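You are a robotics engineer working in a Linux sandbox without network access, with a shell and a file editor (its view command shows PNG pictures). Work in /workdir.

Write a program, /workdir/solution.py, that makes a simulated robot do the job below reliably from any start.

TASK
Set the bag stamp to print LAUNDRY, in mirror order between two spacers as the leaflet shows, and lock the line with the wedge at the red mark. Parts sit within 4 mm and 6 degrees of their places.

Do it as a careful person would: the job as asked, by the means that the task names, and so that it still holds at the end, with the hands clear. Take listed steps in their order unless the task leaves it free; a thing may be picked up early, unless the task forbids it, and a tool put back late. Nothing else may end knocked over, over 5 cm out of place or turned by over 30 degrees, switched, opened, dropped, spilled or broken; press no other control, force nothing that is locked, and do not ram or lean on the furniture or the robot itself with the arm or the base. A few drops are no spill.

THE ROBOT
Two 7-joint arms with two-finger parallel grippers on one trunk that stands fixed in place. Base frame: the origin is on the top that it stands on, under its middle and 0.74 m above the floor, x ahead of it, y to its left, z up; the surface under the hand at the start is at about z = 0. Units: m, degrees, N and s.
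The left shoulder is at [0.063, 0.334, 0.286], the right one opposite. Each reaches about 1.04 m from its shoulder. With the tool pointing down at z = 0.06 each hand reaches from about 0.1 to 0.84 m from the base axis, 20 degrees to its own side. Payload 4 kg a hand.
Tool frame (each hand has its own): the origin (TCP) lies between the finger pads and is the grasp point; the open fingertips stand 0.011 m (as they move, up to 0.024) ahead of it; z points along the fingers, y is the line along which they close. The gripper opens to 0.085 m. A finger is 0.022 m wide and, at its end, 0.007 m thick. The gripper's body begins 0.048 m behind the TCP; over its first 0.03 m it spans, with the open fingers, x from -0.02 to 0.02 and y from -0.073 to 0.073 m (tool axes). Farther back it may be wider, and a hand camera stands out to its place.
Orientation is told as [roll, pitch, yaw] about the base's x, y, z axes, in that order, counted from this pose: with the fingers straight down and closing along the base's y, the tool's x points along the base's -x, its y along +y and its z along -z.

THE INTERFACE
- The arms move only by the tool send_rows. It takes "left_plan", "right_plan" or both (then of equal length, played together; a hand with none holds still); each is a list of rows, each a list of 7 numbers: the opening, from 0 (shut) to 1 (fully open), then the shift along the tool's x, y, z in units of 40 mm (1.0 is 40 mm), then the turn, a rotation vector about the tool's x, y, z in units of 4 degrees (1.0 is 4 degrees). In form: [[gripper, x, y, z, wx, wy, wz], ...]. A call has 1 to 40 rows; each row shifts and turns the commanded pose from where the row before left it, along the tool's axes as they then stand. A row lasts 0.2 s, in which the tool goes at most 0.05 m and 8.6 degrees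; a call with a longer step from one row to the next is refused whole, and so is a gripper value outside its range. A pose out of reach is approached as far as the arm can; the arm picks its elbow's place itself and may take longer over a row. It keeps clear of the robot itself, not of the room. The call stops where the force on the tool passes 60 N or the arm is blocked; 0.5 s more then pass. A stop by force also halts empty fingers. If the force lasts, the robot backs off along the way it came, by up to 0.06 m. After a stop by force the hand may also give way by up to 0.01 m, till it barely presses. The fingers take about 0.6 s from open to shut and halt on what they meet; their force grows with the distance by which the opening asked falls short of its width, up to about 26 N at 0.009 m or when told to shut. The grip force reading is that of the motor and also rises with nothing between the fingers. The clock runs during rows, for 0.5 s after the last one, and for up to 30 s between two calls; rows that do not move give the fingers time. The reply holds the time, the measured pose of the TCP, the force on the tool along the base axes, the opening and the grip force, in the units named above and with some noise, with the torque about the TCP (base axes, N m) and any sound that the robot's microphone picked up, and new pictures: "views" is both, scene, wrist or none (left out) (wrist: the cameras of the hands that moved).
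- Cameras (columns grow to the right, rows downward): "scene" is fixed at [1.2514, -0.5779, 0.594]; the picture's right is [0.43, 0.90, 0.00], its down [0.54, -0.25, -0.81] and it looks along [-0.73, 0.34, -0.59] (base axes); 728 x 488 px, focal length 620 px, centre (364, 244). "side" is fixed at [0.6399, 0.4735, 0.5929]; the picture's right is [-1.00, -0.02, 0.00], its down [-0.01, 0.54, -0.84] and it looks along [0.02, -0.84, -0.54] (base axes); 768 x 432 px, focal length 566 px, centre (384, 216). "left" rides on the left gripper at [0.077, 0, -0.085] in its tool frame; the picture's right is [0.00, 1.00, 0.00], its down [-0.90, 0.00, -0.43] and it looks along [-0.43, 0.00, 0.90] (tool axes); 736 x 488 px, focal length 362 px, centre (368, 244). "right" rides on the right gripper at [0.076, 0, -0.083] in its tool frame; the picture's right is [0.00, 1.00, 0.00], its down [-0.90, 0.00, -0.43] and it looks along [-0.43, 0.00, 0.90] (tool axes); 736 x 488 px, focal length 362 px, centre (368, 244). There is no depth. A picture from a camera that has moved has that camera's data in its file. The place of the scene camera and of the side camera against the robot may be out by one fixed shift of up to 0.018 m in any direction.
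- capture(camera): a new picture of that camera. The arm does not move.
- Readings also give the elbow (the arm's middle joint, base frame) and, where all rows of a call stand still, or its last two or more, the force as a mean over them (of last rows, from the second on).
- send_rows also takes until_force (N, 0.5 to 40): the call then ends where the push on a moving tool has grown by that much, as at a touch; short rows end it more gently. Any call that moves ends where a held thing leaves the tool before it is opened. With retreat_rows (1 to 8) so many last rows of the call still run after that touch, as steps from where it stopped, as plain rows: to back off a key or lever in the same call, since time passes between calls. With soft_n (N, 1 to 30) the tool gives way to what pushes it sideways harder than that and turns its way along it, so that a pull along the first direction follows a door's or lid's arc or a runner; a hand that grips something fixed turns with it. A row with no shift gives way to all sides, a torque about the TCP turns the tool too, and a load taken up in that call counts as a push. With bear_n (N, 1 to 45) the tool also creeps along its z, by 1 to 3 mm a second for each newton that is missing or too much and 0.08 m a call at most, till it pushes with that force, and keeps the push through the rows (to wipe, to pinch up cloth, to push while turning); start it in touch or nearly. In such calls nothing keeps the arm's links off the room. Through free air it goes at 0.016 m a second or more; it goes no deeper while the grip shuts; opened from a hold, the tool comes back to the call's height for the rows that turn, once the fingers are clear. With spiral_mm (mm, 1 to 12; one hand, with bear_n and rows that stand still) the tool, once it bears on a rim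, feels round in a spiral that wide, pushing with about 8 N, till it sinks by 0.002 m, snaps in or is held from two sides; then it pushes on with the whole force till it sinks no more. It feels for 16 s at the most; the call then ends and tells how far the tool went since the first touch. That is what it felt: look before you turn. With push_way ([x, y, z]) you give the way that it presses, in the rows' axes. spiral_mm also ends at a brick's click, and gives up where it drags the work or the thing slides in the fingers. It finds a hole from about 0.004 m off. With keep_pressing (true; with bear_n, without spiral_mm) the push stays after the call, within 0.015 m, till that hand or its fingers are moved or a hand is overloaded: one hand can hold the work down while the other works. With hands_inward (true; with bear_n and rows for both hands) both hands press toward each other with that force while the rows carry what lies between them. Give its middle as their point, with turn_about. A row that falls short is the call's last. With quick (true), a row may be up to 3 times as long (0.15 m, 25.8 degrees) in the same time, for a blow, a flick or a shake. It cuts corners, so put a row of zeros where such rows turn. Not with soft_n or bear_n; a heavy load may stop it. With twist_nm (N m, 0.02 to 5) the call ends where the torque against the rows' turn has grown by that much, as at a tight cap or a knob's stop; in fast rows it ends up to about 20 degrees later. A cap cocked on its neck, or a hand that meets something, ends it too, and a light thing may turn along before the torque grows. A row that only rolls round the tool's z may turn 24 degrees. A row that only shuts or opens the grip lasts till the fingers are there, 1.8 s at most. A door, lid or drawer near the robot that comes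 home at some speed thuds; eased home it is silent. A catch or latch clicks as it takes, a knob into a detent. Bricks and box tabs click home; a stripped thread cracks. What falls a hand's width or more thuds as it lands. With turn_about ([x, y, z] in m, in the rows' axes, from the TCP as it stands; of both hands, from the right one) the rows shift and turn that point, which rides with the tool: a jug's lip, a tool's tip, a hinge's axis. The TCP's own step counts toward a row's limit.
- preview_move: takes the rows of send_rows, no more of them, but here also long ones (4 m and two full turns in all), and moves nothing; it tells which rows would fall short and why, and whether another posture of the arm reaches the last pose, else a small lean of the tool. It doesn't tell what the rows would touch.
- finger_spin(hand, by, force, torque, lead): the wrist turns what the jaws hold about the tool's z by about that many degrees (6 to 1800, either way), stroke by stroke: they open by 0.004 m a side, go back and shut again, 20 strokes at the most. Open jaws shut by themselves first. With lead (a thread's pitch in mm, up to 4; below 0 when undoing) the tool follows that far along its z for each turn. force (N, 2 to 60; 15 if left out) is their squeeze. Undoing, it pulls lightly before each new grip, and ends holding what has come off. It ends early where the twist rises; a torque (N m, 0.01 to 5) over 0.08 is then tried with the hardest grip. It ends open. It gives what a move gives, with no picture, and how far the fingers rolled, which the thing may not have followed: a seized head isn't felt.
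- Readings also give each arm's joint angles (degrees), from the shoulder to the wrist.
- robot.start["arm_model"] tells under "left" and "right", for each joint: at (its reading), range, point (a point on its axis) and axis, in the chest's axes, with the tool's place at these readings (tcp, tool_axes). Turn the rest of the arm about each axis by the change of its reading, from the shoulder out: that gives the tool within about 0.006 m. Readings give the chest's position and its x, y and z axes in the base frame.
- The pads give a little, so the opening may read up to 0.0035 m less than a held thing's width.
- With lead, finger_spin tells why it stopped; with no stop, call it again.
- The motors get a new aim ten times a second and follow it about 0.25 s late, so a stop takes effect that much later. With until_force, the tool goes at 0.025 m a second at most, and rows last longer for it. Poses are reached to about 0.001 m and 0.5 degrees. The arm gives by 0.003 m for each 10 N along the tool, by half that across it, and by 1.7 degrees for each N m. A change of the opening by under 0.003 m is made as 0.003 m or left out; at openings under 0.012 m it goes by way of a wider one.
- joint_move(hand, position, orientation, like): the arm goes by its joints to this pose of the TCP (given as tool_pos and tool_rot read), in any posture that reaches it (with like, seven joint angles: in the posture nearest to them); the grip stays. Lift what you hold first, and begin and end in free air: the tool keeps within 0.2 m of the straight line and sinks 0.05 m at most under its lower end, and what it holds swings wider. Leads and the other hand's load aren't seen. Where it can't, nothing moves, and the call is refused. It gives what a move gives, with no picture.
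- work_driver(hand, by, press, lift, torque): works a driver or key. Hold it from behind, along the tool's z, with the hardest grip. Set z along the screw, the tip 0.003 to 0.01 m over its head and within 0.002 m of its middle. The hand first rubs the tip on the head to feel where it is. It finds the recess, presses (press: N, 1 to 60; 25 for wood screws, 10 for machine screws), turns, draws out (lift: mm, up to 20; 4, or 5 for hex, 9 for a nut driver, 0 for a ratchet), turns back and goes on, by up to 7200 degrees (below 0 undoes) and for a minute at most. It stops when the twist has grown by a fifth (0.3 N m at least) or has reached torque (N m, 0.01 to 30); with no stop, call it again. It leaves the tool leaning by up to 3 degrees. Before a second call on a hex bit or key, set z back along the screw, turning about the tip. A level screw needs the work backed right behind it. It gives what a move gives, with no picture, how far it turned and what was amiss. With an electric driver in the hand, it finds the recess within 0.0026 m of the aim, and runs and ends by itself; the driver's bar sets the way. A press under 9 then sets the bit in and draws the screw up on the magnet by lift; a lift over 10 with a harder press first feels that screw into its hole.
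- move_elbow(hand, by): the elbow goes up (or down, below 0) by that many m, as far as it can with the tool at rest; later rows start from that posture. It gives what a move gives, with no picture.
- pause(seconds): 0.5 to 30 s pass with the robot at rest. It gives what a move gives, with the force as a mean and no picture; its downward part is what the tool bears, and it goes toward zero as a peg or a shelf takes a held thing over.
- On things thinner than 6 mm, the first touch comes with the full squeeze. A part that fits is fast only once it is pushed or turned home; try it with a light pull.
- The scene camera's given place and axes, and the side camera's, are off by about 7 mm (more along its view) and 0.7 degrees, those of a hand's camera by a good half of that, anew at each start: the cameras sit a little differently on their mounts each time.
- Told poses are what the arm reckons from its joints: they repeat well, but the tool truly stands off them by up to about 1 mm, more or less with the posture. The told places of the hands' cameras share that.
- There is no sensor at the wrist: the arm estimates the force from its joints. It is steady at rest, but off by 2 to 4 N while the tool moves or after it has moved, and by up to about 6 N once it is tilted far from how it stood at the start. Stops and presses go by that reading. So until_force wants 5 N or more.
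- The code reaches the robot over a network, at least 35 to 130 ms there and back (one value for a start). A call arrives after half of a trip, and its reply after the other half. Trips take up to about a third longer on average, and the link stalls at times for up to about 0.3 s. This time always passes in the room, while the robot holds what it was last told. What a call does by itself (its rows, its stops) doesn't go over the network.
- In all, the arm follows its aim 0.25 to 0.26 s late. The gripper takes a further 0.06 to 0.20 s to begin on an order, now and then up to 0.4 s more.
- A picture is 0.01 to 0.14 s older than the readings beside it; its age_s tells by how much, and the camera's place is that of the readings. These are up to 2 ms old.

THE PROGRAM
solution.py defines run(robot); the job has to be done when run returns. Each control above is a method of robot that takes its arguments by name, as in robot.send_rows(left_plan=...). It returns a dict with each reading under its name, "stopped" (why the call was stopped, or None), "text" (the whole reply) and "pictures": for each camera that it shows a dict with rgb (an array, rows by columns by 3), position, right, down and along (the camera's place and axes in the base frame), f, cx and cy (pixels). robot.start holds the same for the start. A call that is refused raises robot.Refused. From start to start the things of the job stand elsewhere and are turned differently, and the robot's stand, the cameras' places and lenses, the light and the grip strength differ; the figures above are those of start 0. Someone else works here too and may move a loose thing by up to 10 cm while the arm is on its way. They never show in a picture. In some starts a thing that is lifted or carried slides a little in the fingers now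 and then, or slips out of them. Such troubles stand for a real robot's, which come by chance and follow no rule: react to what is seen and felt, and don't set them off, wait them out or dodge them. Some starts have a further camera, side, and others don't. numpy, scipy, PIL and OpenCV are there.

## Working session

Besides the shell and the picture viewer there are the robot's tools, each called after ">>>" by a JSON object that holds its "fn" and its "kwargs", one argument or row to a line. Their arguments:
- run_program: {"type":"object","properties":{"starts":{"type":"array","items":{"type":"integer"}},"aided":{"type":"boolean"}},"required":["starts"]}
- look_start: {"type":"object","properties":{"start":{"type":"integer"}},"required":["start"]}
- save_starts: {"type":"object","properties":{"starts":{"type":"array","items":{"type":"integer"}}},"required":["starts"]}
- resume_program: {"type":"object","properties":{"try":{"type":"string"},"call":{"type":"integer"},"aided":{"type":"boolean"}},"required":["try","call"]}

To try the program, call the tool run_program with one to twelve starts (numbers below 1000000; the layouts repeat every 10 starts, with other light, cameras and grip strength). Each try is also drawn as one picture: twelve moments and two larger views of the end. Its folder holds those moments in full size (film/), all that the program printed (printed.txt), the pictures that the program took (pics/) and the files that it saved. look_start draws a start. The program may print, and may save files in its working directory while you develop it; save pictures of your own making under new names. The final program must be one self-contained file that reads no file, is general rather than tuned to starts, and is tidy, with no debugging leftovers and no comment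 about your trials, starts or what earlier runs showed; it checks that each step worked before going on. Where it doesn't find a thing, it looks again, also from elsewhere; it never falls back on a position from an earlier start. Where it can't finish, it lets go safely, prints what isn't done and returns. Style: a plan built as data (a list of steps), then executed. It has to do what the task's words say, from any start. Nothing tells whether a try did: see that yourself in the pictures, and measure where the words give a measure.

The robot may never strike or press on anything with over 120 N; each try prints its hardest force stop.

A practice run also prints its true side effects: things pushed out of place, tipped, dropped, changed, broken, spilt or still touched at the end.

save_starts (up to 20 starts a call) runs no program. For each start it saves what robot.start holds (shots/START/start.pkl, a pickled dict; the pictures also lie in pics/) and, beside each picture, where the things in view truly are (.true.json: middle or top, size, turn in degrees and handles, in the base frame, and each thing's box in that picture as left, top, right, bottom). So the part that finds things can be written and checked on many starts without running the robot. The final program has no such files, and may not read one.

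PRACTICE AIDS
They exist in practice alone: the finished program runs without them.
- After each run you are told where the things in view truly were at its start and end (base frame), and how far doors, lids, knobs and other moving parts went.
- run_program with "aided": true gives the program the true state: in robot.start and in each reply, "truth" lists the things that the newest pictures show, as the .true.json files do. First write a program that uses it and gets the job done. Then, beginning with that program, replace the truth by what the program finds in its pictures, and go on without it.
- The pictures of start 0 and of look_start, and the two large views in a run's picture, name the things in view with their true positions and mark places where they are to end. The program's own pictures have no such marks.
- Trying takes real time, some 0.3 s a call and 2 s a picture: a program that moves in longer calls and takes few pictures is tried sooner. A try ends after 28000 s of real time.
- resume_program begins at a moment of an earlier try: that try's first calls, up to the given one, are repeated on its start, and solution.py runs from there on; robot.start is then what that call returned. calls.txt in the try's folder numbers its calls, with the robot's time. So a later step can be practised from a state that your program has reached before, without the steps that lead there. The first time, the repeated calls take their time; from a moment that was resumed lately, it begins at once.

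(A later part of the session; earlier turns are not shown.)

View /workdir/v/a.png

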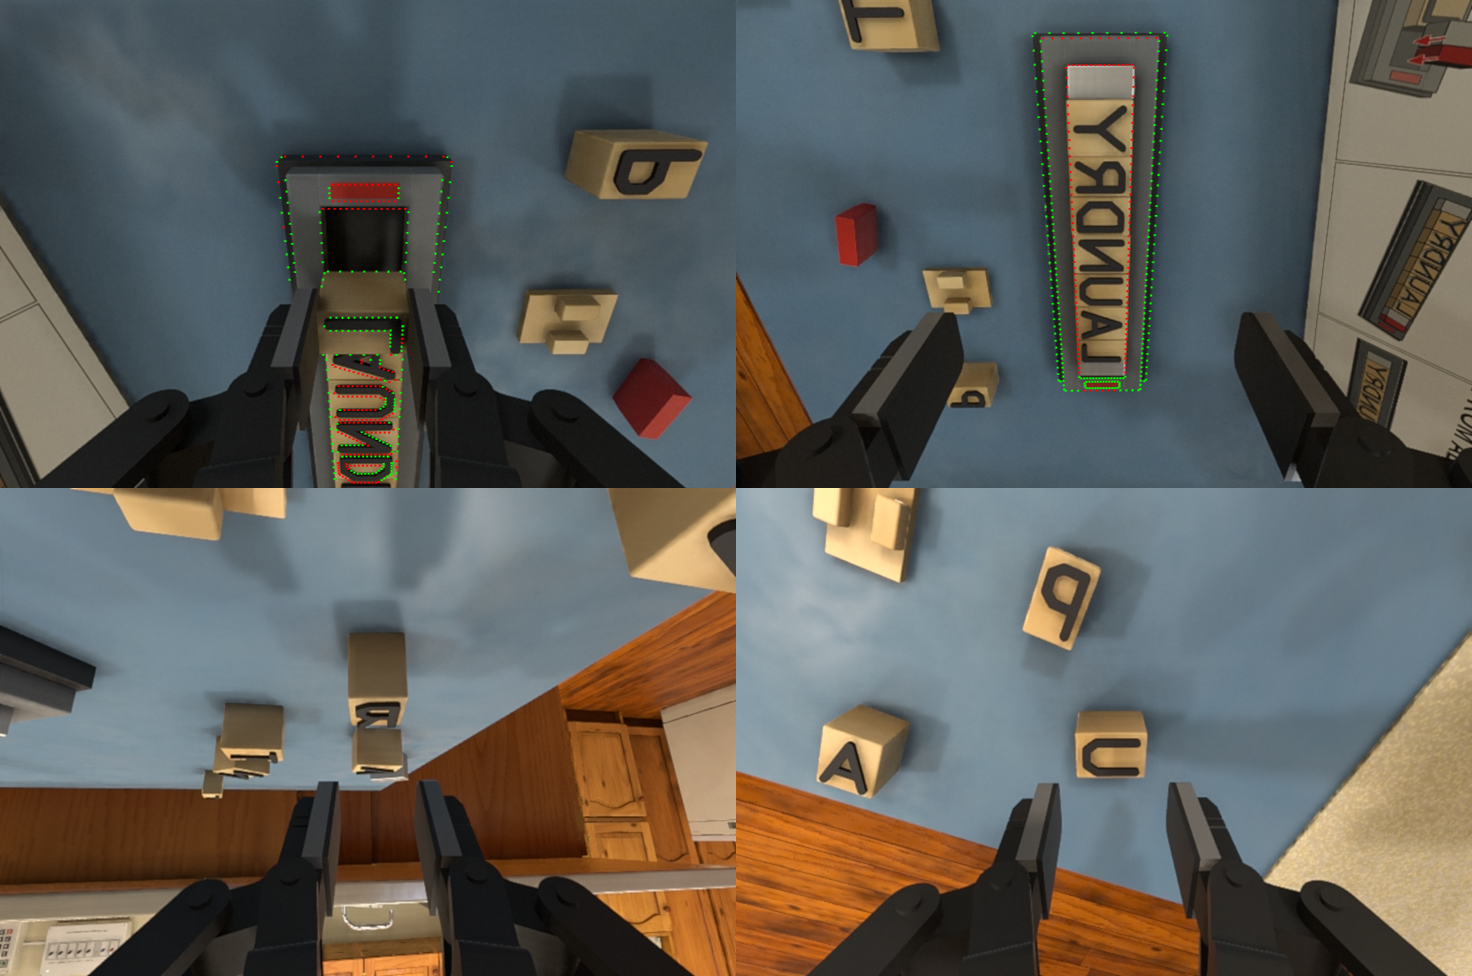

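```bash
cd /workdir && ls && wc -l src/* && cat src/10_base.py src/20_view.py
```

```text
body.py
cal.pkl
core.py
crop.py
dv.py
ed.py
geo.pkl
geo.py
hooks.py
lg.sh
log002.pkl
log003.pkl
lst.py
m1.npy
mk.sh
mont.py
off.py
pics
runs
shots
solution.py
src
src_v2
start0
stocks.pkl
t_a.py
t_b.py
t_c.py
t_d.py
t_e.py
t_f.py
t_g.py
t_s.py
v
xlib.py
xp1.py
xp_pull.py
  333 src/10_base.py
  250 src/20_view.py
  241 src/30_find.py
  138 src/35_stock.py
  164 src/40_arm.py
  165 src/50_plan.py
  334 src/60_job.py
 1625 total
"""Set the bag stamp to print LAUNDRY and lock the line with the wedge.

Lengths are in mm and angles in degrees; poses are 4 x 4 matrices in the base frame.
A thing's own frame stands on the middle of its foot, with x along the line of type
(toward the red mark) and y toward the head of the letters.
"""
import itertools
from collections import Counter
from contextlib import suppress
from dataclasses import dataclass
from functools import cache, cached_property

import cv2
import numpy as np
from scipy import ndimage
from scipy.spatial.transform import Rotation

# ---------------------------------------------------------------- the kit

LENGTH = 30.0                      # of every part, across the line
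BODY, RELIEF, STROKE = 25.0, 2.0, 1.8
POCKET_X, POCKET_Y, FLOOR, RIM = 97.0, 15.7, 10.0, 21.0
WIDTH = {"L": 18, "A": 24, "U": 22, "N": 23, "D": 21, "R": 20, "Y": 25,
         "P": 19, "T": 27, "V": 26, "spacer": 14, "wedge": 10}
H = 10.5                           # half the height of a letter's centre lines
STROKES = {                        # mirrored, as they stand on the blocks
    "L": [[(5, H), (5, -H), (-5, -H)]],
    "A": [[(-8, -H), (0, H), (8, -H)], [(-5.6, -4.2), (5.6, -4.2)]],
    "U": [[(-7, H), (-7, -6.3), (-3.5, -H), (3.5, -H), (7, -6.3), (7, H)]],
    "N": [[(-7.5, H), (-7.5, -H), (7.5, H), (7.5, -H)]],
    "D": [[(6.5, H), (-1, H), (-6.5, 5.2), (-6.5, -5.2), (-1, -H), (6.5, -H), (6.5, H)]],
    "R": [[(6, -H), (6, H), (-2.2, H), (-6, 7.3), (-6, 2.7), (-2.2, -0.4), (6, -0.4)],
          [(0, -0.4), (-6, -H)]],
    "Y": [[(-8.5, H), (0, 0), (8.5, H)], [(0, 0), (0, -H)]],
    "P": [[(5.5, -H), (5.5, H), (-2, H), (-5.5, 7.3), (-5.5, 1.7), (-2, -1.4), (5.5, -1.4)]],
    "T": [[(-9.5, H), (9.5, H)], [(0, H), (0, -H)]],
    "V": [[(-9, H), (0, -H), (9, H)]],
}
HEIGHT = {**dict.fromkeys(STROKES, BODY), "spacer": 22.0, "wedge": 24.0}
SAME_TURNED_ROUND = ("N", "spacer", "wedge")

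WORD = "LAUNDRY"
LINE = ["spacer", *WORD[::-1], "spacer", "wedge"]      # from the far end to the red mark


class Trouble(Exception):
    """A step did not work, but may on another attempt."""


class GiveUp(Exception):
    """The job cannot be finished."""


# ---------------------------------------------------------------- geometry

X, Y, Z = np.eye(3)


def unit(v):
    return v / np.maximum(np.linalg.norm(v, axis=-1, keepdims=True), 1e-9)


def apart(a, b):
    """The distance between places, seen from above."""
    return np.linalg.norm(np.asarray(a)[..., :2] - np.asarray(b)[..., :2], axis=-1)


def wrap(angle):
    return (angle + 180.0) % 360.0 - 180.0


def frame(position=(0, 0, 0), rotation=np.eye(3)):
    pose = np.eye(4)
    pose[:3, :3], pose[:3, 3] = rotation, position
    return pose


def shift(x=0.0, y=0.0, z=0.0):
    return frame((x, y, z))


def turn(rotvec):
    return frame(rotation=Rotation.from_rotvec(rotvec, degrees=True).as_matrix())


def twist(step):
    """The pose reached by a shift (first three numbers) and a turn (last three)."""
    return shift(*step[:3]) @ turn(step[3:])


def between(a, b):
    """Shift and turn from pose a to pose b, in the axes of a."""
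    d = inv(a) @ b
    return np.r_[d[:3, 3], Rotation.from_matrix(d[:3, :3]).as_rotvec(degrees=True)]


def inv(pose):
    return frame(-pose[:3, :3].T @ pose[:3, 3], pose[:3, :3].T)


def apply(pose, points):
    return np.asarray(points) @ pose[:3, :3].T + pose[:3, 3]


def standing(x, y, yaw, z=0.0):
    return shift(x, y, z) @ turn(yaw * Z)


def heading(pose):
    return np.degrees(np.arctan2(-pose[0, 1], pose[1, 1]))


def tilt(pose):
    return np.degrees(np.arccos(np.clip(pose[2, 2], -1, 1)))


def box(x0, x1, y0, y1, z0, z1):
    return np.array([[x0, y0, z0], [x1, y1, z1]], float)


def hidden_by(eye, points, pose, boxes, margin):
    """Which points lie behind one of the boxes (given in the frame pose), seen from eye."""
    back = inv(pose)
    start = apply(back, eye)
    rays = apply(back, points) - start
    rays[np.abs(rays) < 1e-9] = 1e-9
    hidden = np.zeros(len(points), bool)
    for low, high in boxes:
        a, b = (low - margin - start) / rays, (high + margin - start) / rays
        enter, leave = np.minimum(a, b).max(1), np.maximum(a, b).min(1)
        hidden |= (enter < leave) & (enter < 1) & (leave > 0)
    return hidden


# ---------------------------------------------------------------- shapes

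# What the picture does across an edge, going outward from the solid.
LIGHTER, DARKER, LESS_WARM, CHANGES = range(4)


def edge(a, b, face, other, cue, outline=True, step=2.5):
    """Sample rows: point, tangent, normals of the two faces, cue, shows as outline only."""
    a, b = np.array(a, float), np.array(b, float)
    length = np.linalg.norm(b - a)
    spots = np.linspace(1.2, length - 1.2, max(2, int(length / step)))
    return [np.r_[a + s * unit(b - a), unit(b - a), face, other, cue, outline] for s in spots]


def box_edges(solid, cue, outline=True, step=2.5, keep=lambda normal: True):
    rows = []
    for along in range(3):
        i, j = (along + 1) % 3, (along + 2) % 3
        for side_i in (0, 1):
            for side_j in (0, 1):
                ends = solid.copy()
                ends[:, i], ends[:, j] = solid[side_i, i], solid[side_j, j]
                faces = np.eye(3)[i] * (2 * side_i - 1), np.eye(3)[j] * (2 * side_j - 1)
                if keep(faces[0] + faces[1]):
                    rows += edge(*ends, *faces, cue, outline, step)
    return rows


def segments(letter):
    return [np.array(pair, float) for line in STROKES[letter] for pair in zip(line, line[1:])]


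def stroke_distance(letter, xy):
    nearest = np.inf
    for a, b in segments(letter):
        along = np.clip((xy - a) @ (b - a) / ((b - a) @ (b - a)), 0, 1)
        nearest = np.minimum(nearest, np.linalg.norm(xy - a - along[..., None] * (b - a), axis=-1))
    return nearest


def relief_edges(letter):
    rows = []
    for a, b in segments(letter):
        t = unit(b - a)
        n = np.array([-t[1], t[0]])
        spots = np.linspace(a, b, int(np.linalg.norm(b - a) / 2) + 2)
        walls = [(p, s * n) for p in spots for s in (1, -1)] + [(a, -t), (b, t)]
        for p, out in walls:
            if stroke_distance(letter, p + 3.2 * out) > 3.1:
                for z, face in ((BODY + RELIEF, Z), (BODY, -Z)):
                    rows.append(np.r_[p + STROKE * out, z, -out[1], out[0], 0, face, out, 0,
                                      LIGHTER, True])
    return rows


class Shape:
    """The solid boxes of a thing and points on the edges that show in pictures."""

    def __init__(self, boxes, rows):
        rows = np.array(rows)
        self.boxes = boxes
        self.points, self.tangents, self.faces, self.others = np.split(rows[:, :12], 4, axis=1)
        self.cues, self.outline = rows[:, 12].astype(int), rows[:, 13] > 0


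def part_box(kind, inset=0.0):
    x, y = WIDTH[kind] / 2 - inset, LENGTH / 2 - inset
    return box(-x, x, -y, y, 0, HEIGHT[kind] - inset)


def part_shape(kind):
    if kind == "spacer":
        rows = box_edges(part_box(kind, 0.2), CHANGES, outline=False, step=2)
    elif kind == "wedge":
        rows = wedge_edges()
    else:
        rows = box_edges(part_box(kind, 0.15), LESS_WARM, step=4) + relief_edges(kind)
    return Shape([part_box(kind)], rows)


def wedge_edges():
    """Straight above, tapering toward the foot."""
    x, y, top, waist, foot = WIDTH["wedge"] / 2, LENGTH / 2, HEIGHT["wedge"] - 0.2, 9.0, 3.8
    rows = box_edges(box(-x, x, -y, y, waist, top), LESS_WARM, step=2, keep=lambda n: n[2] >= 0)
    rows += box_edges(box(-foot, foot, -y, y, 0, top), LESS_WARM, step=2, keep=lambda n: n[2] < 0)
    for i, j in itertools.product((1, -1), repeat=2):
        rows += edge((i * x, j * y, waist), (i * foot, j * y, 0), i * X, j * Y, LESS_WARM, step=1.5)
    return rows


def chase_shape():
    base, rim = box(-111, 111, -32, 32, 0, FLOOR), box(-108, 108.8, -26.8, 26.8, FLOOR, RIM - 0.3)
    x, y, top = POCKET_X + 0.15, POCKET_Y + 0.1, RIM - 0.3
    rows = box_edges(base, LIGHTER, step=6)
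    rows += box_edges(rim, CHANGES, step=4, keep=lambda n: n[2] > 0)
    for s in (1, -1):
        rows += edge((-x, s * y, top), (x, s * y, top), Z, -s * Y, DARKER, False, 4)
        rows += edge((s * x, -y, top), (s * x, y, top), Z, -s * X, DARKER, False, 2)
    for a, b, out in (((100.1, -12), (100.1, 12), -X), ((106.1, -12), (106.1, 12), X),
                      ((100.1, -12), (106.1, -12), -Y), ((100.1, 12), (106.1, 12), Y)):
        rows += edge((*a, RIM), (*b, RIM), Z, out, LESS_WARM, False, 2)
    walls = [box(-108, -x, -26.8, 26.8, FLOOR, top), box(x, 108.8, -26.8, 26.8, FLOOR, top),
             box(-x, x, -26.8, -y, FLOOR, top), box(-x, x, y, 26.8, FLOOR, top)]
    return Shape([base] + walls, rows)


SHAPES = {**{kind: part_shape(kind) for kind in WIDTH}, "chase": chase_shape()}


@dataclass(eq=False)
class Thing:
    kind: str
    pose: np.ndarray

    @property
    def shape(self):
        return SHAPES[self.kind]

    @property
    def size(self):
        return np.ptp(self.shape.boxes[0], axis=0)

    @property
    def middle(self):
        return apply(self.pose, self.size[2] / 2 * Z)

    @property
    def corners(self):
        return apply(self.pose, list(itertools.product(*self.shape.boxes[0].T)))

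    @property
    def coloured_spots(self):
        """Points on the face that is uppermost, or on the chase's red mark."""
        if self.kind == "chase":
            return apply(self.pose, [(103, y, RIM) for y in (-6, 0, 6)])
        up = np.abs(self.pose[2, :3]).argmax()
        spots = np.array(list(itertools.product((-0.2, 0, 0.2), repeat=2)))
        spots = np.insert(spots, up, 0.5 * np.sign(self.pose[2, up]), axis=1)
        return apply(self.pose, (spots + Z / 2) * self.size)

    def distance(self, points):
        """From the thing's surface; below zero inside it."""
        local = apply(inv(self.pose), points)
        gaps = np.array([np.maximum(low - local, local - high) for low, high in self.shape.boxes])
        return (np.linalg.norm(np.maximum(gaps, 0), axis=-1) + np.minimum(gaps.max(-1), 0)).min(0)

    def neighbours(self, things):
        """Those that stand near enough to hide some of this one."""
        return [other for other in things if other is not self and
                apart(other.middle, self.middle) < 45 + max(*self.size, *other.size) * 0.7]


def laid_down(kind, attitude, xy=(0, 0), level=0.0):
    """The part, turned so, resting on that level with its middle over xy."""
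    part = Thing(kind, attitude)
    bottom = part.corners[:, 2].min() - (RELIEF if kind in STROKES and tilt(attitude) > 135 else 0)
    return Thing(kind, shift(*(np.asarray(xy)[:2] - part.middle[:2]), level - bottom) @ attitude)


UPRIGHT = np.eye(4)
ON_A_SIDE = [turn(90 * axis) for axis in (X, -X, Y, -Y)]
UPSIDE_DOWN = turn(180 * Y)
ATTITUDES = [UPRIGHT, *ON_A_SIDE, UPSIDE_DOWN]


# ---------------------------------------------------------------- the hand

FULL_OPENING, FINGER_WIDTH = 85.0, 22.0
POINTING_DOWN = turn(180 * Y)
WRIST_AND_CAMERA = [box(-62, 45, -45, 45, -330, -81), box(45, 95, -23, 23, -115, -78)]


def tip_length(opening):
    """How far the fingertips stand ahead of the TCP; they swing forward as they shut."""
    return np.sqrt(57.1 ** 2 - (opening / 2 - 5.3) ** 2) - 32.7


def gripper_boxes(opening):
    """Pads, the links behind them, knuckles and palm, in the tool's frame."""
    gap, tip = opening / 2, tip_length(opening)
    one_side = [box(-11, 11, gap, gap + 7.3, tip - 38, tip),
                box(-9, 9, gap + 5, gap + 16, tip - 40, tip - 9),
                box(-21, 21, gap - 1, gap + 38, -75, tip - 34),
                box(-21, 21, 0.72 * gap, gap + 10, -75, tip - 34 - 0.25 * gap)]
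    other_side = [np.sort(solid * [1, -1, 1], axis=0) for solid in one_side]
    return one_side + other_side + [box(-38, 38, -45, 45, -140, -58)]


@cache
def hand_points(opening):
    """Points all over the hand's outside, closer together on its small parts."""
    points = []
    for solid in gripper_boxes(opening) + WRIST_AND_CAMERA:
        size = np.ptp(solid, axis=0)
        step = np.clip(size.min() / 3, 3.7, 15)
        spans = [np.linspace(*ends, int(np.ceil(side / step)) + 1) for ends, side in zip(solid.T, size)]
        lattice = np.array(list(itertools.product(*spans)))
        points.append(lattice[((lattice == solid[0]) | (lattice == solid[1])).any(1)])
    return np.vstack(points)


# ---------------------------------------------------------------- pictures

class Camera:
    """The hand camera: its told place on the tool, how it truly sits, and its colour cast."""

    def __init__(self, told):
        self.told, self.error, self.table_warmth = told, np.zeros(6), 0.0

    def learn_table_colour(self, views):
        """The table is the bluest of the large areas."""
        values = np.concatenate([warmth(view.image[::4, ::4]).ravel() for view in views])
        self.table_warmth = np.median(values[values < np.percentile(values, 10) + 0.07])


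def warmth(colours):
    red, blue = colours[..., 0], colours[..., 2]
    return (red - blue) / (red + blue + 20)


def told_camera(picture):
    axes = np.array([picture[name] for name in ("right", "down", "along")]).T
    return frame(1000 * np.array(picture["position"]), Rotation.from_matrix(axes).as_matrix())


def level_grid(centre, radius, cell):
    span = cell * np.arange(-round(radius / cell), round(radius / cell) + 1)
    return np.stack(np.meshgrid(centre[0] + span, centre[1] + span), -1)


def at_level(xy, z):
    return np.concatenate([xy, np.full((*xy.shape[:-1], 1), z)], -1)


class View:
    """One picture of the hand camera, with the tool's pose and opening at that time."""

    def __init__(self, picture, camera, opening):
        self.told = told_camera(picture)
        self.focal = picture["f"]
        self.centre = np.array([picture["cx"], picture["cy"]]) - 0.5
        self.rgb = np.asarray(picture["rgb"])
        self.camera, self.opening = camera, opening
        self.tool = self.told @ inv(camera.told)

    @property
    def pose(self):
        return self.told @ twist(self.camera.error)

    @cached_property
    def image(self):
        """Smoothed colours, scaled to a standard brightness."""
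        image = cv2.GaussianBlur(self.rgb.astype(np.float32), (0, 0), 0.7)
        return image * np.float32(120 / max(np.percentile(image[::4, ::4].mean(2), 70), 30))

    @cached_property
    def tint(self):
        """How much warmer than the table each pixel is."""
        return warmth(self.image) - np.float32(self.camera.table_warmth)

    @cached_property
    def unblocked(self):
        """One where the picture is not covered by the gripper."""
        rows, columns = self.rgb.shape[:2]
        pixels = np.mgrid[2:columns:4, 2:rows:4].T
        far = apply(self.pose, 500 * at_level((pixels - self.centre) / self.focal, 1.0))
        shown = self.shows(far.reshape(-1, 3)).reshape(far.shape[:2]).astype(np.uint8)
        return cv2.resize(cv2.erode(shown, None), (columns, rows)).astype(np.float32)

    def project(self, points):
        seen = apply(inv(self.pose), points)
        return self.focal * seen[..., :2] / np.maximum(seen[..., 2:], 1e-3) + self.centre

    def sample(self, image, pixels):
        where = np.clip(pixels, -9, 9999).astype(np.float32)
        found = cv2.remap(image, where if where.ndim == 3 else where[None], None, cv2.INTER_CUBIC,
                          borderMode=cv2.BORDER_REPLICATE)
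        return found if where.ndim == 3 else found[0]

    def silhouettes(self, things):
        """One where the picture shows one of these things."""
        mask = np.zeros(self.rgb.shape[:2], np.uint8)
        for thing in things:
            for solid in thing.shape.boxes:
                corners = apply(thing.pose, list(itertools.product(*solid.T)))
                if (apply(inv(self.pose), corners)[:, 2] > 20).all():
                    outline = cv2.convexHull(np.round(self.project(corners)).astype(np.int32))
                    cv2.fillConvexPoly(mask, outline, 1)
        return cv2.dilate(mask, np.ones((9, 9))).astype(np.float32)

    def read(self, image, points):
        """The image's values at these points, and which of them are clear of the gripper."""
        pixels = self.project(points)
        return self.sample(image, pixels), self.sample(self.unblocked, pixels) > 0.5

    def shows(self, points, others=()):
        """Which points are in the picture, and behind neither the gripper nor other things."""
        pixels, eye = self.project(points), self.pose[:3, 3]
        size = np.array(self.rgb.shape[1::-1])
        shown = ((pixels > 5) & (pixels < size - 5)).all(1)
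        shown &= ~hidden_by(eye, points, self.tool, gripper_boxes(self.opening), 1.0)
        for other in others:
            shown &= ~hidden_by(eye, points, other.pose, other.shape.boxes, 0.8)
        return shown

    def edges(self, thing, others=()):
        """The thing's visible edge samples: their numbers, pixels and outward directions."""
        shape, pose, eye = thing.shape, thing.pose, self.pose[:3, 3]
        toward = unit(apply(inv(pose), eye) - shape.points)
        a, b = (toward * shape.faces).sum(1), (toward * shape.others).sum(1)
        index = np.flatnonzero(np.where(shape.outline, a * b < 0, np.maximum(a, b) > 0.05))
        points = apply(pose, shape.points[index])
        shown = self.shows(points, thing.neighbours(others))
        shown &= ~hidden_by(eye, points, pose, shape.boxes, -1.3)
        index, points = index[shown], points[shown]
        pixels = self.project(points)
        along = self.project(points + 0.1 * shape.tangents[index] @ pose[:3, :3].T) - pixels
        normals = unit(along[:, ::-1] * [-1, 1])
        from_behind = (shape.outline & (b > a))[index, None]
        out = np.where(from_behind, shape.faces[index], shape.others[index])
        outward = self.project(points + 0.1 * out @ pose[:3, :3].T) - pixels
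        return index, pixels, normals * np.where((outward * normals).sum(1) < 0, -1, 1)[:, None]

    def find_edges(self, pixels, normals, cues, reach):
        """How far along each normal the picture shows the edge (NaN where it does not)."""
        if not len(pixels):
            return np.zeros(0)
        steps = np.arange(-reach - 1, reach + 1.01, 0.5)
        lines = pixels[:, None] + steps[:, None] * normals[:, None]
        aside = (normals[:, ::-1] * [-1, 1])[:, None]
        profile = sum(self.sample(self.image, lines + k * aside) for k in (-1, 0, 1)) / 3
        strength = edge_strength(profile[:, 2:] - profile[:, :-2], cues[:, None])
        steps = steps[2:-2]
        before, here, after = strength[:, :-2], strength[:, 1:-1], strength[:, 2:]
        peaks = np.where((here >= before) & (here >= after), here, 0)
        best = (peaks * np.exp(-0.5 * (steps / reach) ** 2)).argmax(1)
        a, b, c, peak = (v[np.arange(len(best)), best] for v in (before, here, after, peaks))
        offsets = steps[best] + 0.25 * (a - c) / np.minimum(a - 2 * b + c, -1e-6)
        return np.where(peak > 3.0, offsets, np.nan)

    def edge_errors(self, thing, others, reach):
        """The visible edge samples: their points, normals and offsets in pixels."""
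        index, pixels, normals = self.edges(thing, others)
        offsets = self.find_edges(pixels, normals, thing.shape.cues[index], reach)
        return apply(thing.pose, thing.shape.points[index]), normals, offsets

    def likeness(self, letter, others=()):
        """How well the picture correlates with the letter's face; None if that is out of sight."""
        xy, bare = FACES[letter.kind]
        points = apply(letter.pose, at_level(xy, BODY + RELIEF / 2))
        shown = self.shows(points, letter.neighbours(others))
        if unit(self.pose[:3, 3] - letter.middle) @ letter.pose[:3, 2] < 0.3 or shown.mean() < 0.6:
            return None
        seen = self.read(self.image, points[shown])[0][:, 0]
        return float(unit(seen - seen.mean()) @ unit(bare[shown] - bare[shown].mean()))


def edge_strength(change, cues):
    light = change.mean(-1)
    return np.select([cues == LIGHTER, cues == DARKER, cues == LESS_WARM],
                     [light, -light, change[..., 2] - change[..., 0]],
                     np.linalg.norm(change, axis=-1) / np.sqrt(3))


def bare_wood(letter, xy):
    """One beside the letter's strokes, zero on them."""
    return np.clip(0.5 + (stroke_distance(letter, xy) - STROKE) / 1.5, 0, 1)


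def on_face(letter, xy):
    return (np.abs(xy) < [WIDTH[letter] / 2 - 0.4, LENGTH / 2 - 0.4]).all(-1)


def face_samples(letter):
    xy = level_grid((0, 0), LENGTH / 2, 1.0)
    xy = xy[on_face(letter, xy)]
    return xy, bare_wood(letter, xy)


FACES = {letter: face_samples(letter) for letter in STROKES}


# ---------------------------------------------------------------- fitting shapes to pictures

# How far a pose's six numbers (shift, turn) are expected to be out before a fit.
FIXED = 1e-3
ON_TABLE = np.array([20, 20, FIXED, FIXED, FIXED, 20])
ACROSS_ONLY = np.array([FIXED, 1, FIXED, FIXED, FIXED, 0.5])
IN_POCKET = np.array([3, 1, 1, 0.5, 1, 2])
FIRMLY_HELD = np.array([1, 0.7, FIXED, FIXED, FIXED, 0.7])
SLID = np.array([6, 0.7, 6, 0.3, 15, 0.7])
ANYHOW = np.array([10, 10, 10, 20, 20, 20])
CAMERA_SPREAD = np.array([4, 4, 6, 0.5, 0.5, 0.5])


def pixel_jacobian(view, pose, points, normals):
    """How far the points move along their normals (pixels) as the frame pose is twisted."""
    camera = view.pose
    seen = apply(inv(camera), points)
    slope = np.c_[normals, -(normals * seen[:, :2]).sum(1) / seen[:, 2]] * view.focal / seen[:, 2:]
    slope = slope @ camera[:3, :3].T @ pose[:3, :3]
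    return np.c_[slope, np.radians(np.cross(apply(inv(pose), points), slope))]


def robust_step(jacobians, offsets, spread, so_far, scale):
    """Least squares step that discounts stray edges and stays near the starting values."""
    jacobian, offsets = np.vstack(jacobians), np.concatenate(offsets)
    found = np.isfinite(offsets)
    jacobian, offsets, step = jacobian[found], offsets[found], np.zeros(len(spread))
    for _ in range(5):
        weighted = jacobian.T / (1 + ((offsets - jacobian @ step) / scale) ** 2)
        step = np.linalg.solve(weighted @ jacobian + np.diag(spread ** -2.0),
                               weighted @ offsets - so_far / spread ** 2)
    return step


def refine(thing, views, others=(), spread=ON_TABLE, axes=np.eye(4), reaches=(4, 3, 2, 2)):
    """Move the thing until its edges lie on those in the pictures; spread is told in axes."""
    origin = frame(thing.middle, axes[:3, :3])
    own, total = inv(origin) @ thing.pose, np.zeros(6)
    for reach in reaches:
        found = [(view, *view.edge_errors(thing, others, reach)) for view in views]
        jacobians = [pixel_jacobian(view, origin @ twist(total), points, normals)
                     for view, points, normals, _ in found]
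        total += robust_step(jacobians, [f[-1] for f in found], spread, total, reach / 3)
        thing.pose = origin @ twist(total) @ own
    return thing


def adjust(camera, things, sightings, scale):
    """Fit the camera's mount together with the things, from offsets seen in the pictures."""
    spread = np.r_[CAMERA_SPREAD, np.tile(ON_TABLE, len(things))]
    jacobians = []
    for view, thing, points, normals, _ in sightings:
        first = 6 + 6 * things.index(thing)
        jacobians.append(np.zeros((len(points), len(spread))))
        jacobians[-1][:, :6] = -pixel_jacobian(view, view.pose, points, normals)
        jacobians[-1][:, first:first + 6] = pixel_jacobian(view, thing.pose, points, normals)
    so_far = np.r_[camera.error, np.zeros(6 * len(things))]
    step = robust_step(jacobians, [s[-1] for s in sightings], spread, so_far, scale).reshape(-1, 6)
    camera.error = camera.error + step[0]
    for thing, change in zip(things, step[1:]):
        thing.pose = thing.pose @ twist(change)


def calibrate(camera, views, things, reaches):
    for reach in reaches:
        adjust(camera, things, [(view, thing, *view.edge_errors(thing, things, reach))
                                for view in views for thing in things], reach / 3)
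```

```bash
cd /workdir && cat src/30_find.py src/35_stock.py
```

```text
# ---------------------------------------------------------------- finding things

TABLE_TINT, POCKET_SHADE = 0.06, 75.0
TINTS = {**dict.fromkeys(STROKES, (0.15, 0.55)),
         "spacer": (0.04, 0.3), "wedge": (0.35, 2.0), "chase": (0.25, 2.0)}
CONVINCING, SEARCHED_FOR, BEYOND_DOUBT, FIRM = 0.55, 0.62, 0.78, 0.8
GLYPH_CELL, GLYPH_RADIUS = 1.5, 20


def edge_support(thing, views, others=()):
    """The share of the thing's visible edge samples that the pictures bear out."""
    offsets = np.concatenate([view.edge_errors(thing, others, 2)[-1] for view in views])
    return float(np.sum(np.abs(offsets) < 1.2) / max(len(offsets), 16))


def face_support(thing, views, others=()):
    """How well they bear out the letter on its face, if it has one."""
    likeness = [view.likeness(thing, others) if thing.kind in STROKES else 1.0 for view in views]
    return float(np.mean([value for value in likeness if value is not None] or [0.7]))


def shape_support(thing, views, others=()):
    return edge_support(thing, views, others) * face_support(thing, views, others)


def evidence(thing, views, others=()):
    """The same, counting also that it has its colour and does not stand inside another thing."""
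    spots, (low, high), near = thing.coloured_spots, TINTS[thing.kind], thing.neighbours(others)
    tints = np.concatenate([view.read(view.tint, spots)[0][view.shows(spots, near)] for view in views])
    if not len(tints) or any(other.distance(thing.middle) < 3 for other in near):
        return 0.0
    return shape_support(thing, views, others) * float(np.mean((tints > low) & (tints < high)))


def glyph_templates():
    """Every letter's face at every tenth degree: names, masks and patterns."""
    grid = level_grid((0, 0), GLYPH_RADIUS, GLYPH_CELL).reshape(-1, 2)
    names = [(letter, yaw) for letter in STROKES for yaw in range(0, 360, 10)]
    masks, patterns = np.zeros((2, len(names), len(grid)), np.float32)
    for mask, pattern, (letter, yaw) in zip(masks, patterns, names):
        xy = grid @ turn(yaw * Z)[:2, :2]
        face = on_face(letter, xy)
        bare = bare_wood(letter, xy[face])
        mask[face], pattern[face] = 1, unit(bare - bare.mean())
    return names, masks, patterns


GLYPHS = glyph_templates()


def peaks(scores, separation, least, most):
    """Rows and columns of the highest local maxima."""
    high = (scores == ndimage.maximum_filter(scores, 2 * int(separation) + 1)) & (scores > least)
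    return [tuple(cell) for cell in np.argwhere(high)[np.argsort(-scores[high])[:most]]]


def find_letters(view, centre, radius, level=0.0):
    """The upright letter blocks that one picture shows."""
    names, masks, patterns = GLYPHS
    grid = level_grid(centre, radius + GLYPH_RADIUS, GLYPH_CELL)
    points = at_level(grid, level + BODY + RELIEF / 2)
    tint, shown = view.read(view.tint, points)
    wood = view.read(view.image, points)[0][..., 0]

    def share(mask, size):
        return ndimage.uniform_filter(mask.astype(np.float32), int(size / GLYPH_CELL) | 1)

    likely = (share(tint > 0.2, 20) > 0.5) & (share(tint > TABLE_TINT, 18) > 0.95)
    likely &= (share(tint < 0.55, 20) > 0.9) & (share(shown, 24) > 0.97)
    likely &= share(shown & (tint < TABLE_TINT), 90) > 0.15
    width = int(np.sqrt(masks.shape[1]))
    windows = np.lib.stride_tricks.sliding_window_view(np.pad(wood, width // 2), (width, width))
    patches = windows[likely].reshape(-1, width ** 2)
    variance = patches ** 2 @ masks.T - (patches @ masks.T) ** 2 / masks.sum(1)
    scores = patches @ patterns.T / np.sqrt(np.maximum(variance, 0) + 1e4)
    best, numbers = np.zeros(wood.shape), np.cumsum(likely).reshape(wood.shape) - 1
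    best[likely] = scores.max(1)
    found = []
    for cell in peaks(best, 10 / GLYPH_CELL, 0.6, 16):
        nearby = likely & (apart(grid, grid[cell]) < 4)
        local = scores[numbers[nearby]]
        guesses = {}
        for k in np.argsort(-local.max(0))[:12]:
            letter, yaw = names[k]
            pose = standing(*grid[nearby][local[:, k].argmax()], yaw, level)
            guesses.setdefault(letter, Thing(letter, pose))
        fitted = [refine(guess, [view], reaches=(3, 2, 2)) for guess in guesses.values()]
        found.append(max(fitted, key=lambda letter: evidence(letter, [view])))
    return [letter for letter in found if evidence(letter, [view]) > CONVINCING]


def edge_directions(views, grid, level):
    """Edge directions (as doubled angles) on a level; only what lies there agrees between views."""
    total, count = 0.0, 0.0
    for view in views:
        colours, shown = view.read(view.image, at_level(grid, level))
        colours = cv2.GaussianBlur(colours, (0, 0), 0.7)
        slope = cv2.Sobel(colours, -1, 1, 0) + 1j * cv2.Sobel(colours, -1, 0, 1)
        total += shown * (slope ** 2).sum(-1) / ((np.abs(slope) ** 2).sum(-1) + 1500)
        count += shown
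    mean = total / np.maximum(count, min(len(views), 2))
    return np.dstack([mean.real, mean.imag]).astype(np.float32)


def outline_guesses(model, views, centre, radius, most):
    """Places and headings at which the outline of the model's top fits the pictures."""
    points = apply(model.pose, model.shape.points) - model.middle * [1, 1, 0]
    tangents = model.shape.tangents @ model.pose[:3, :3].T
    top = (points[:, 2] > points[:, 2].max() - 1) & (np.abs(tangents[:, 2]) < 0.1)
    spots, along = points[top, :2] @ [1, 1j], tangents[top, :2] @ [1, 1j]
    extent = np.abs(spots).max()
    cell = max(1.25, extent / 55)
    grid = level_grid(centre, radius, cell)
    half = int(extent / cell) + 2
    field = edge_directions(views, grid, points[top, 2].mean())
    field = np.pad(field, ((half, half), (half, half), (0, 0)))
    best, best_yaw = np.zeros((2, *grid.shape[:2]), np.float32)
    for yaw in np.arange(0, 180, np.degrees(2 * cell / extent)):
        rotation = np.exp(1j * np.radians(yaw))
        where, across = np.round(spots * rotation / cell) + half * (1 + 1j), -(along * rotation) ** 2
        template = np.zeros((2 * half + 1, 2 * half + 1, 2), np.float32)
        np.add.at(template, (where.imag.astype(int), where.real.astype(int)),
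                  np.c_[across.real, across.imag] / len(spots))
        scores = cv2.matchTemplate(field, template, cv2.TM_CCORR)
        best_yaw[scores > best] = yaw
        best = np.maximum(best, scores)
    centred = shift(*-model.middle[:2]) @ model.pose
    half_turns = (0,) if model.kind == "spacer" else (0, 180)
    return [Thing(model.kind, standing(*grid[peak], best_yaw[peak] + half_turn) @ centred)
            for peak in peaks(best, 3, 0.15, most) for half_turn in half_turns]


def best_fits(guesses, views, others, **fit):
    """The guesses refined, each with its evidence, the best first."""
    scored = [(evidence(refine(guess, views, others, **fit), views, others), guess) for guess in guesses]
    return sorted(scored, key=lambda pair: -pair[0])


def merge_letters(camera, views):
    """Find the letters in every view and set the camera's mount so that the views agree."""
    seen = [(view, letter) for view in views for letter in find_letters(view, view.tool[:2, 3], 400)]
    letters, marks = [], []
    for kind in STROKES:
        group = [(view, letter) for view, letter in seen if letter.kind == kind]
        if group:
            surest = max(group, key=lambda pair: evidence(pair[1], [pair[0]]))[1]
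            letters.append(Thing(kind, surest.pose))
            marks += [(view, letters[-1], view.project(apply(letter.pose, BODY * Z)))
                      for view, letter in group if apart(letter.middle, surest.middle) < 40]
    for scale in (20, 5, 2, 1) if marks else ():
        sightings = []
        for view, letter, pixel in marks:
            top = apply(letter.pose, BODY * Z)
            sightings.append((view, letter, np.array([top, top]), np.eye(2), pixel - view.project(top)))
        adjust(camera, letters, sightings, scale)
    return letters


def resting_guesses(kind, views, centre, radius, levels, attitudes):
    most = 4 + int(radius / 20)
    return [guess for attitude in attitudes for level in levels
            for guess in outline_guesses(laid_down(kind, attitude, level=level), views, centre, radius, most)]


def tilted_fits(fits, views, others):
    """Let the best fits tip and turn freely, for a part that leans on something."""
    chance = np.random.default_rng(0)
    for _ in range(4):
        guesses = []
        for _, part in fits[:4]:
            for _ in range(15):
                nudge = twist(chance.normal(size=6) * [3, 3, 3, 15, 15, 15])
                guesses.append(Thing(part.kind, shift(*part.middle) @ nudge @ shift(*-part.middle) @ part.pose))
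        fits = fits[:4] + best_fits(guesses, views, others, spread=ANYHOW, reaches=(8, 6, 4, 3, 2))
        fits.sort(key=lambda pair: -pair[0])
    return fits


def slid_fit(part, view, others):
    """The held part's pose, allowing that it slid and turned between the pads."""
    pivot, fits = frame(part.middle, view.tool[:3, :3]), []
    for x, z, pitch in itertools.product((0, -4, 4), (0, 4, 8), (0, -15, 15)):
        guess = Thing(part.kind, pivot @ shift(x, 0, z) @ turn(pitch * Y) @ inv(pivot) @ part.pose)
        fits.append(refine(guess, [view], others, SLID, view.tool, (6, 4, 3, 2, 2)))

    def merit(fit):
        slip = between(part.pose, fit.pose)
        return (shape_support(fit, [view], others)
                - np.linalg.norm(slip[:3]) / 150 - np.linalg.norm(slip[3:]) / 300)

    return max(fits, key=merit)


class Site:
    """How high the surroundings may be at each place, as far as the pictures could see past them."""

    CELL, UNSEEN = 2.5, 275.0
    LEVELS = (240, 210, 180, 150, 125, 100, 80, 65, 50, 40, 30, 22, 15, 8, 0)

    def __init__(self, views, things, centre, radius):
        self.grid = level_grid(centre, radius, self.CELL)
        self.heights = np.full(self.grid.shape[:2], self.UNSEEN)
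        sights = [np.dstack([view.tint < TABLE_TINT, view.silhouettes(things)]).astype(np.float32)
                  for view in views]
        for level in self.LEVELS:
            table, known, strange = np.zeros((3, *self.heights.shape), bool)
            for view, sight in zip(views, sights):
                values, shown = view.read(sight, at_level(self.grid, level))
                table |= shown & (values[..., 0] > 0.5)
                known |= shown & (values[..., 1] > 0.5)
                strange |= shown & (values < 0.5).all(-1)
            self.heights[table | (known & ~strange)] = level
        self.heights = ndimage.median_filter(self.heights, 3)
        self.small = np.where(self.heights < 70, self.heights, 0)
        self.likely = np.minimum(self.heights, 25 + 2.2 * self.CELL * ndimage.distance_transform_edt(self.heights))

    def cells(self, points):
        cells = np.round((np.asarray(points)[..., :2] - self.grid[0, 0]) / self.CELL).astype(int)
        cells = np.clip(cells, 0, len(self.grid) - 1)
        return cells[..., 1], cells[..., 0]

    def on_table(self, point):
        return self.heights[self.cells(point)] <= 80

    def intrusion(self, points, heights):
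        """How deep the points reach below those heights."""
        return float(np.max(heights[self.cells(points)] - points[:, 2], initial=0))

    def risk(self, points):
        """A cost for reaching into small things that were seen, and a lesser one for unseen space."""
        return (10 * min(self.intrusion(points, self.small), 10)
                + 0.2 * min(self.intrusion(points, self.likely), 150))

    def room(self, things):
        """For each place, the distance to the nearest thing or edge of the table."""
        room = ndimage.distance_transform_edt(self.heights == 0) * self.CELL
        for thing in things:
            room = np.minimum(room, thing.distance(at_level(self.grid, 5.0)))
        return room


# ---------------------------------------------------------------- what is where

def slot(index):
    """Where that part of the line belongs, in the chase's frame."""
    start = -POCKET_X + sum(WIDTH[kind] for kind in LINE[:index])
    room = POCKET_X - start if LINE[index] == "wedge" else WIDTH[LINE[index]]
    return shift(start + room / 2, 0, FLOOR)


def quarter_turns_from_upright(kind, pose):
    angle = tilt(pose)
    return (min(angle, 180 - angle) if kind == "spacer" else angle) / 90


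def sits_like(model, views, others):
    """Whether the pictures show a part in the pocket within a few mm and degrees of the model."""
    top = np.concatenate([view.read(view.image, model.coloured_spots)[0] for view in views])
    if model.kind == "spacer" and np.median(top) < POCKET_SHADE:
        return False
    for start in (0, 2):
        part = Thing(model.kind, model.pose @ shift(start))
        refine(part, views, others, IN_POCKET, model.pose)
        close = (np.abs(between(model.pose, part.pose)) < [3, 2, 2.5, 4, 4, 4]).all()
        support = min(edge_support(part, views, others), face_support(part, views, others))
        if close and support > CONVINCING:
            return True
    return False


class Stock:
    """The chase, the parts set in it, the loose parts and the one in the hand."""

    def __init__(self):
        self.chase, self.site, self.held = None, None, None
        self.loose, self.set_count = [], 0

    @property
    def line(self):
        return [Thing(LINE[index], self.chase.pose @ slot(index)) for index in range(self.set_count)]

    @property
    def fixtures(self):
        return [self.chase, *self.line] if self.chase else []

    @property
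    def things(self):
        return self.fixtures + self.loose

    @property
    def missing(self):
        known = [thing.kind for thing in self.loose + [self.held, self.chase] if thing]
        return list((Counter(["chase", *LINE[self.set_count:]]) - Counter(known)).elements())

    @property
    def unseen_letters(self):
        known = [part.kind for part in self.loose + [self.held] if part] + LINE[:self.set_count]
        return set(STROKES) - set(known)

    def on_chase(self, part):
        x, y, _ = apply(inv(self.chase.pose), part.middle)
        return abs(x) < POCKET_X + 15 and abs(y) < POCKET_Y + 20

    def confirm(self, thing, views, spread=ON_TABLE):
        """Fit the thing anew where it is believed to be; tell whether it is there."""
        others = [other for other in self.things + [self.held] if other and other is not thing]
        copy, axes = Thing(thing.kind, thing.pose), turn(heading(thing.pose) * Z)
        if np.ptp(np.sort(thing.corners[:, 2])[:4]) > 0.1:
            spread = ANYHOW / 5
        refine(copy, views, others, spread, axes, (4, 3, 2, 2) if spread is ACROSS_ONLY else (7, 5, 3, 2, 2))
        there = shape_support(copy, views, others) > CONVINCING
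        if there:
            thing.pose = copy.pose
        return there

    def take(self, views, centre, radius):
        """Check the things believed to be hereabouts, and search for those that are missing."""
        def gone(thing):
            in_sight = any(view.shows(thing.corners).mean() > 0.7 for view in views)
            return in_sight and apart(thing.middle, centre) < radius and not self.confirm(thing, views)

        self.loose = [part for part in self.loose if not gone(part)]
        if self.chase and gone(self.chase):
            self.chase = None
        if not self.chase:
            self.chase = self.search("chase", views, centre, radius)
        for view in views:
            for letter in find_letters(view, centre, radius) if self.unseen_letters else ():
                if letter.kind in self.unseen_letters and self.confirm(letter, views):
                    self.loose.append(letter)
        for kind in self.missing if self.chase else ():
            part = self.search(kind, views, centre, radius)
            if part:
                self.loose.append(part)

    def search(self, kind, views, centre, radius):
        """The thing standing upright on the table, else lying anyhow on it or on the chase."""
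        others, fits = self.things, []
        ways = [([0], [UPRIGHT])]
        if kind != "chase":
            ways.append(([0], ATTITUDES[1:]))
            if self.chase.distance(at_level(np.asarray(centre)[:2], 0.0)) < radius:
                ways.append(([FLOOR, RIM], ATTITUDES))
                if self.set_count > 1:
                    ways.append(([FLOOR + BODY + RELIEF], ATTITUDES))
        for levels, attitudes in ways:
            guesses = [guess for guess in resting_guesses(kind, views, centre, radius, levels, attitudes)
                       if kind == "chase" or self.plausible(guess, others)]
            fits = sorted(fits + best_fits(guesses, views, others), key=lambda pair: -pair[0])
            if fits and fits[0][0] > BEYOND_DOUBT:
                return fits[0][1]
        if fits and kind != "chase":
            free = tilted_fits(fits, views, others)
            fits = free if free[0][0] > fits[0][0] + 0.08 else fits
        return fits[0][1] if fits and fits[0][0] > SEARCHED_FOR else None

    def plausible(self, guess, others):
        """Over the table, borne by something, and not inside another thing."""
        return (self.site.on_table(guess.middle)
                and (guess.corners[:, 2].min() < 3 or self.on_chase(guess))
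                and all(other.distance(guess.middle) > 3 for other in others))

    def shows_bare_table(self, view, place):
        spots = level_grid(place, 26, 2)
        spots = at_level(spots[apart(spots, place) < 26], 0.0)
        tints = view.read(view.tint, spots)[0][view.shows(spots, [*self.things, self.held])]
        return np.sum(tints > TABLE_TINT) <= 0.12 * len(tints)

    def count_seated(self, views, count):
        """How many of the first count parts the pictures show in their places, without a gap."""
        line = [Thing(LINE[index], self.chase.pose @ slot(index)) for index in range(count)]
        for index, model in enumerate(line):
            others = [self.chase, *line[:index], *line[index + 1:]]
            showing = [view for view in views if view.shows(model.coloured_spots, others).all()]
            if not (sits_like(model, showing, others) if showing else index < count - 1):
                return index
        return count
```

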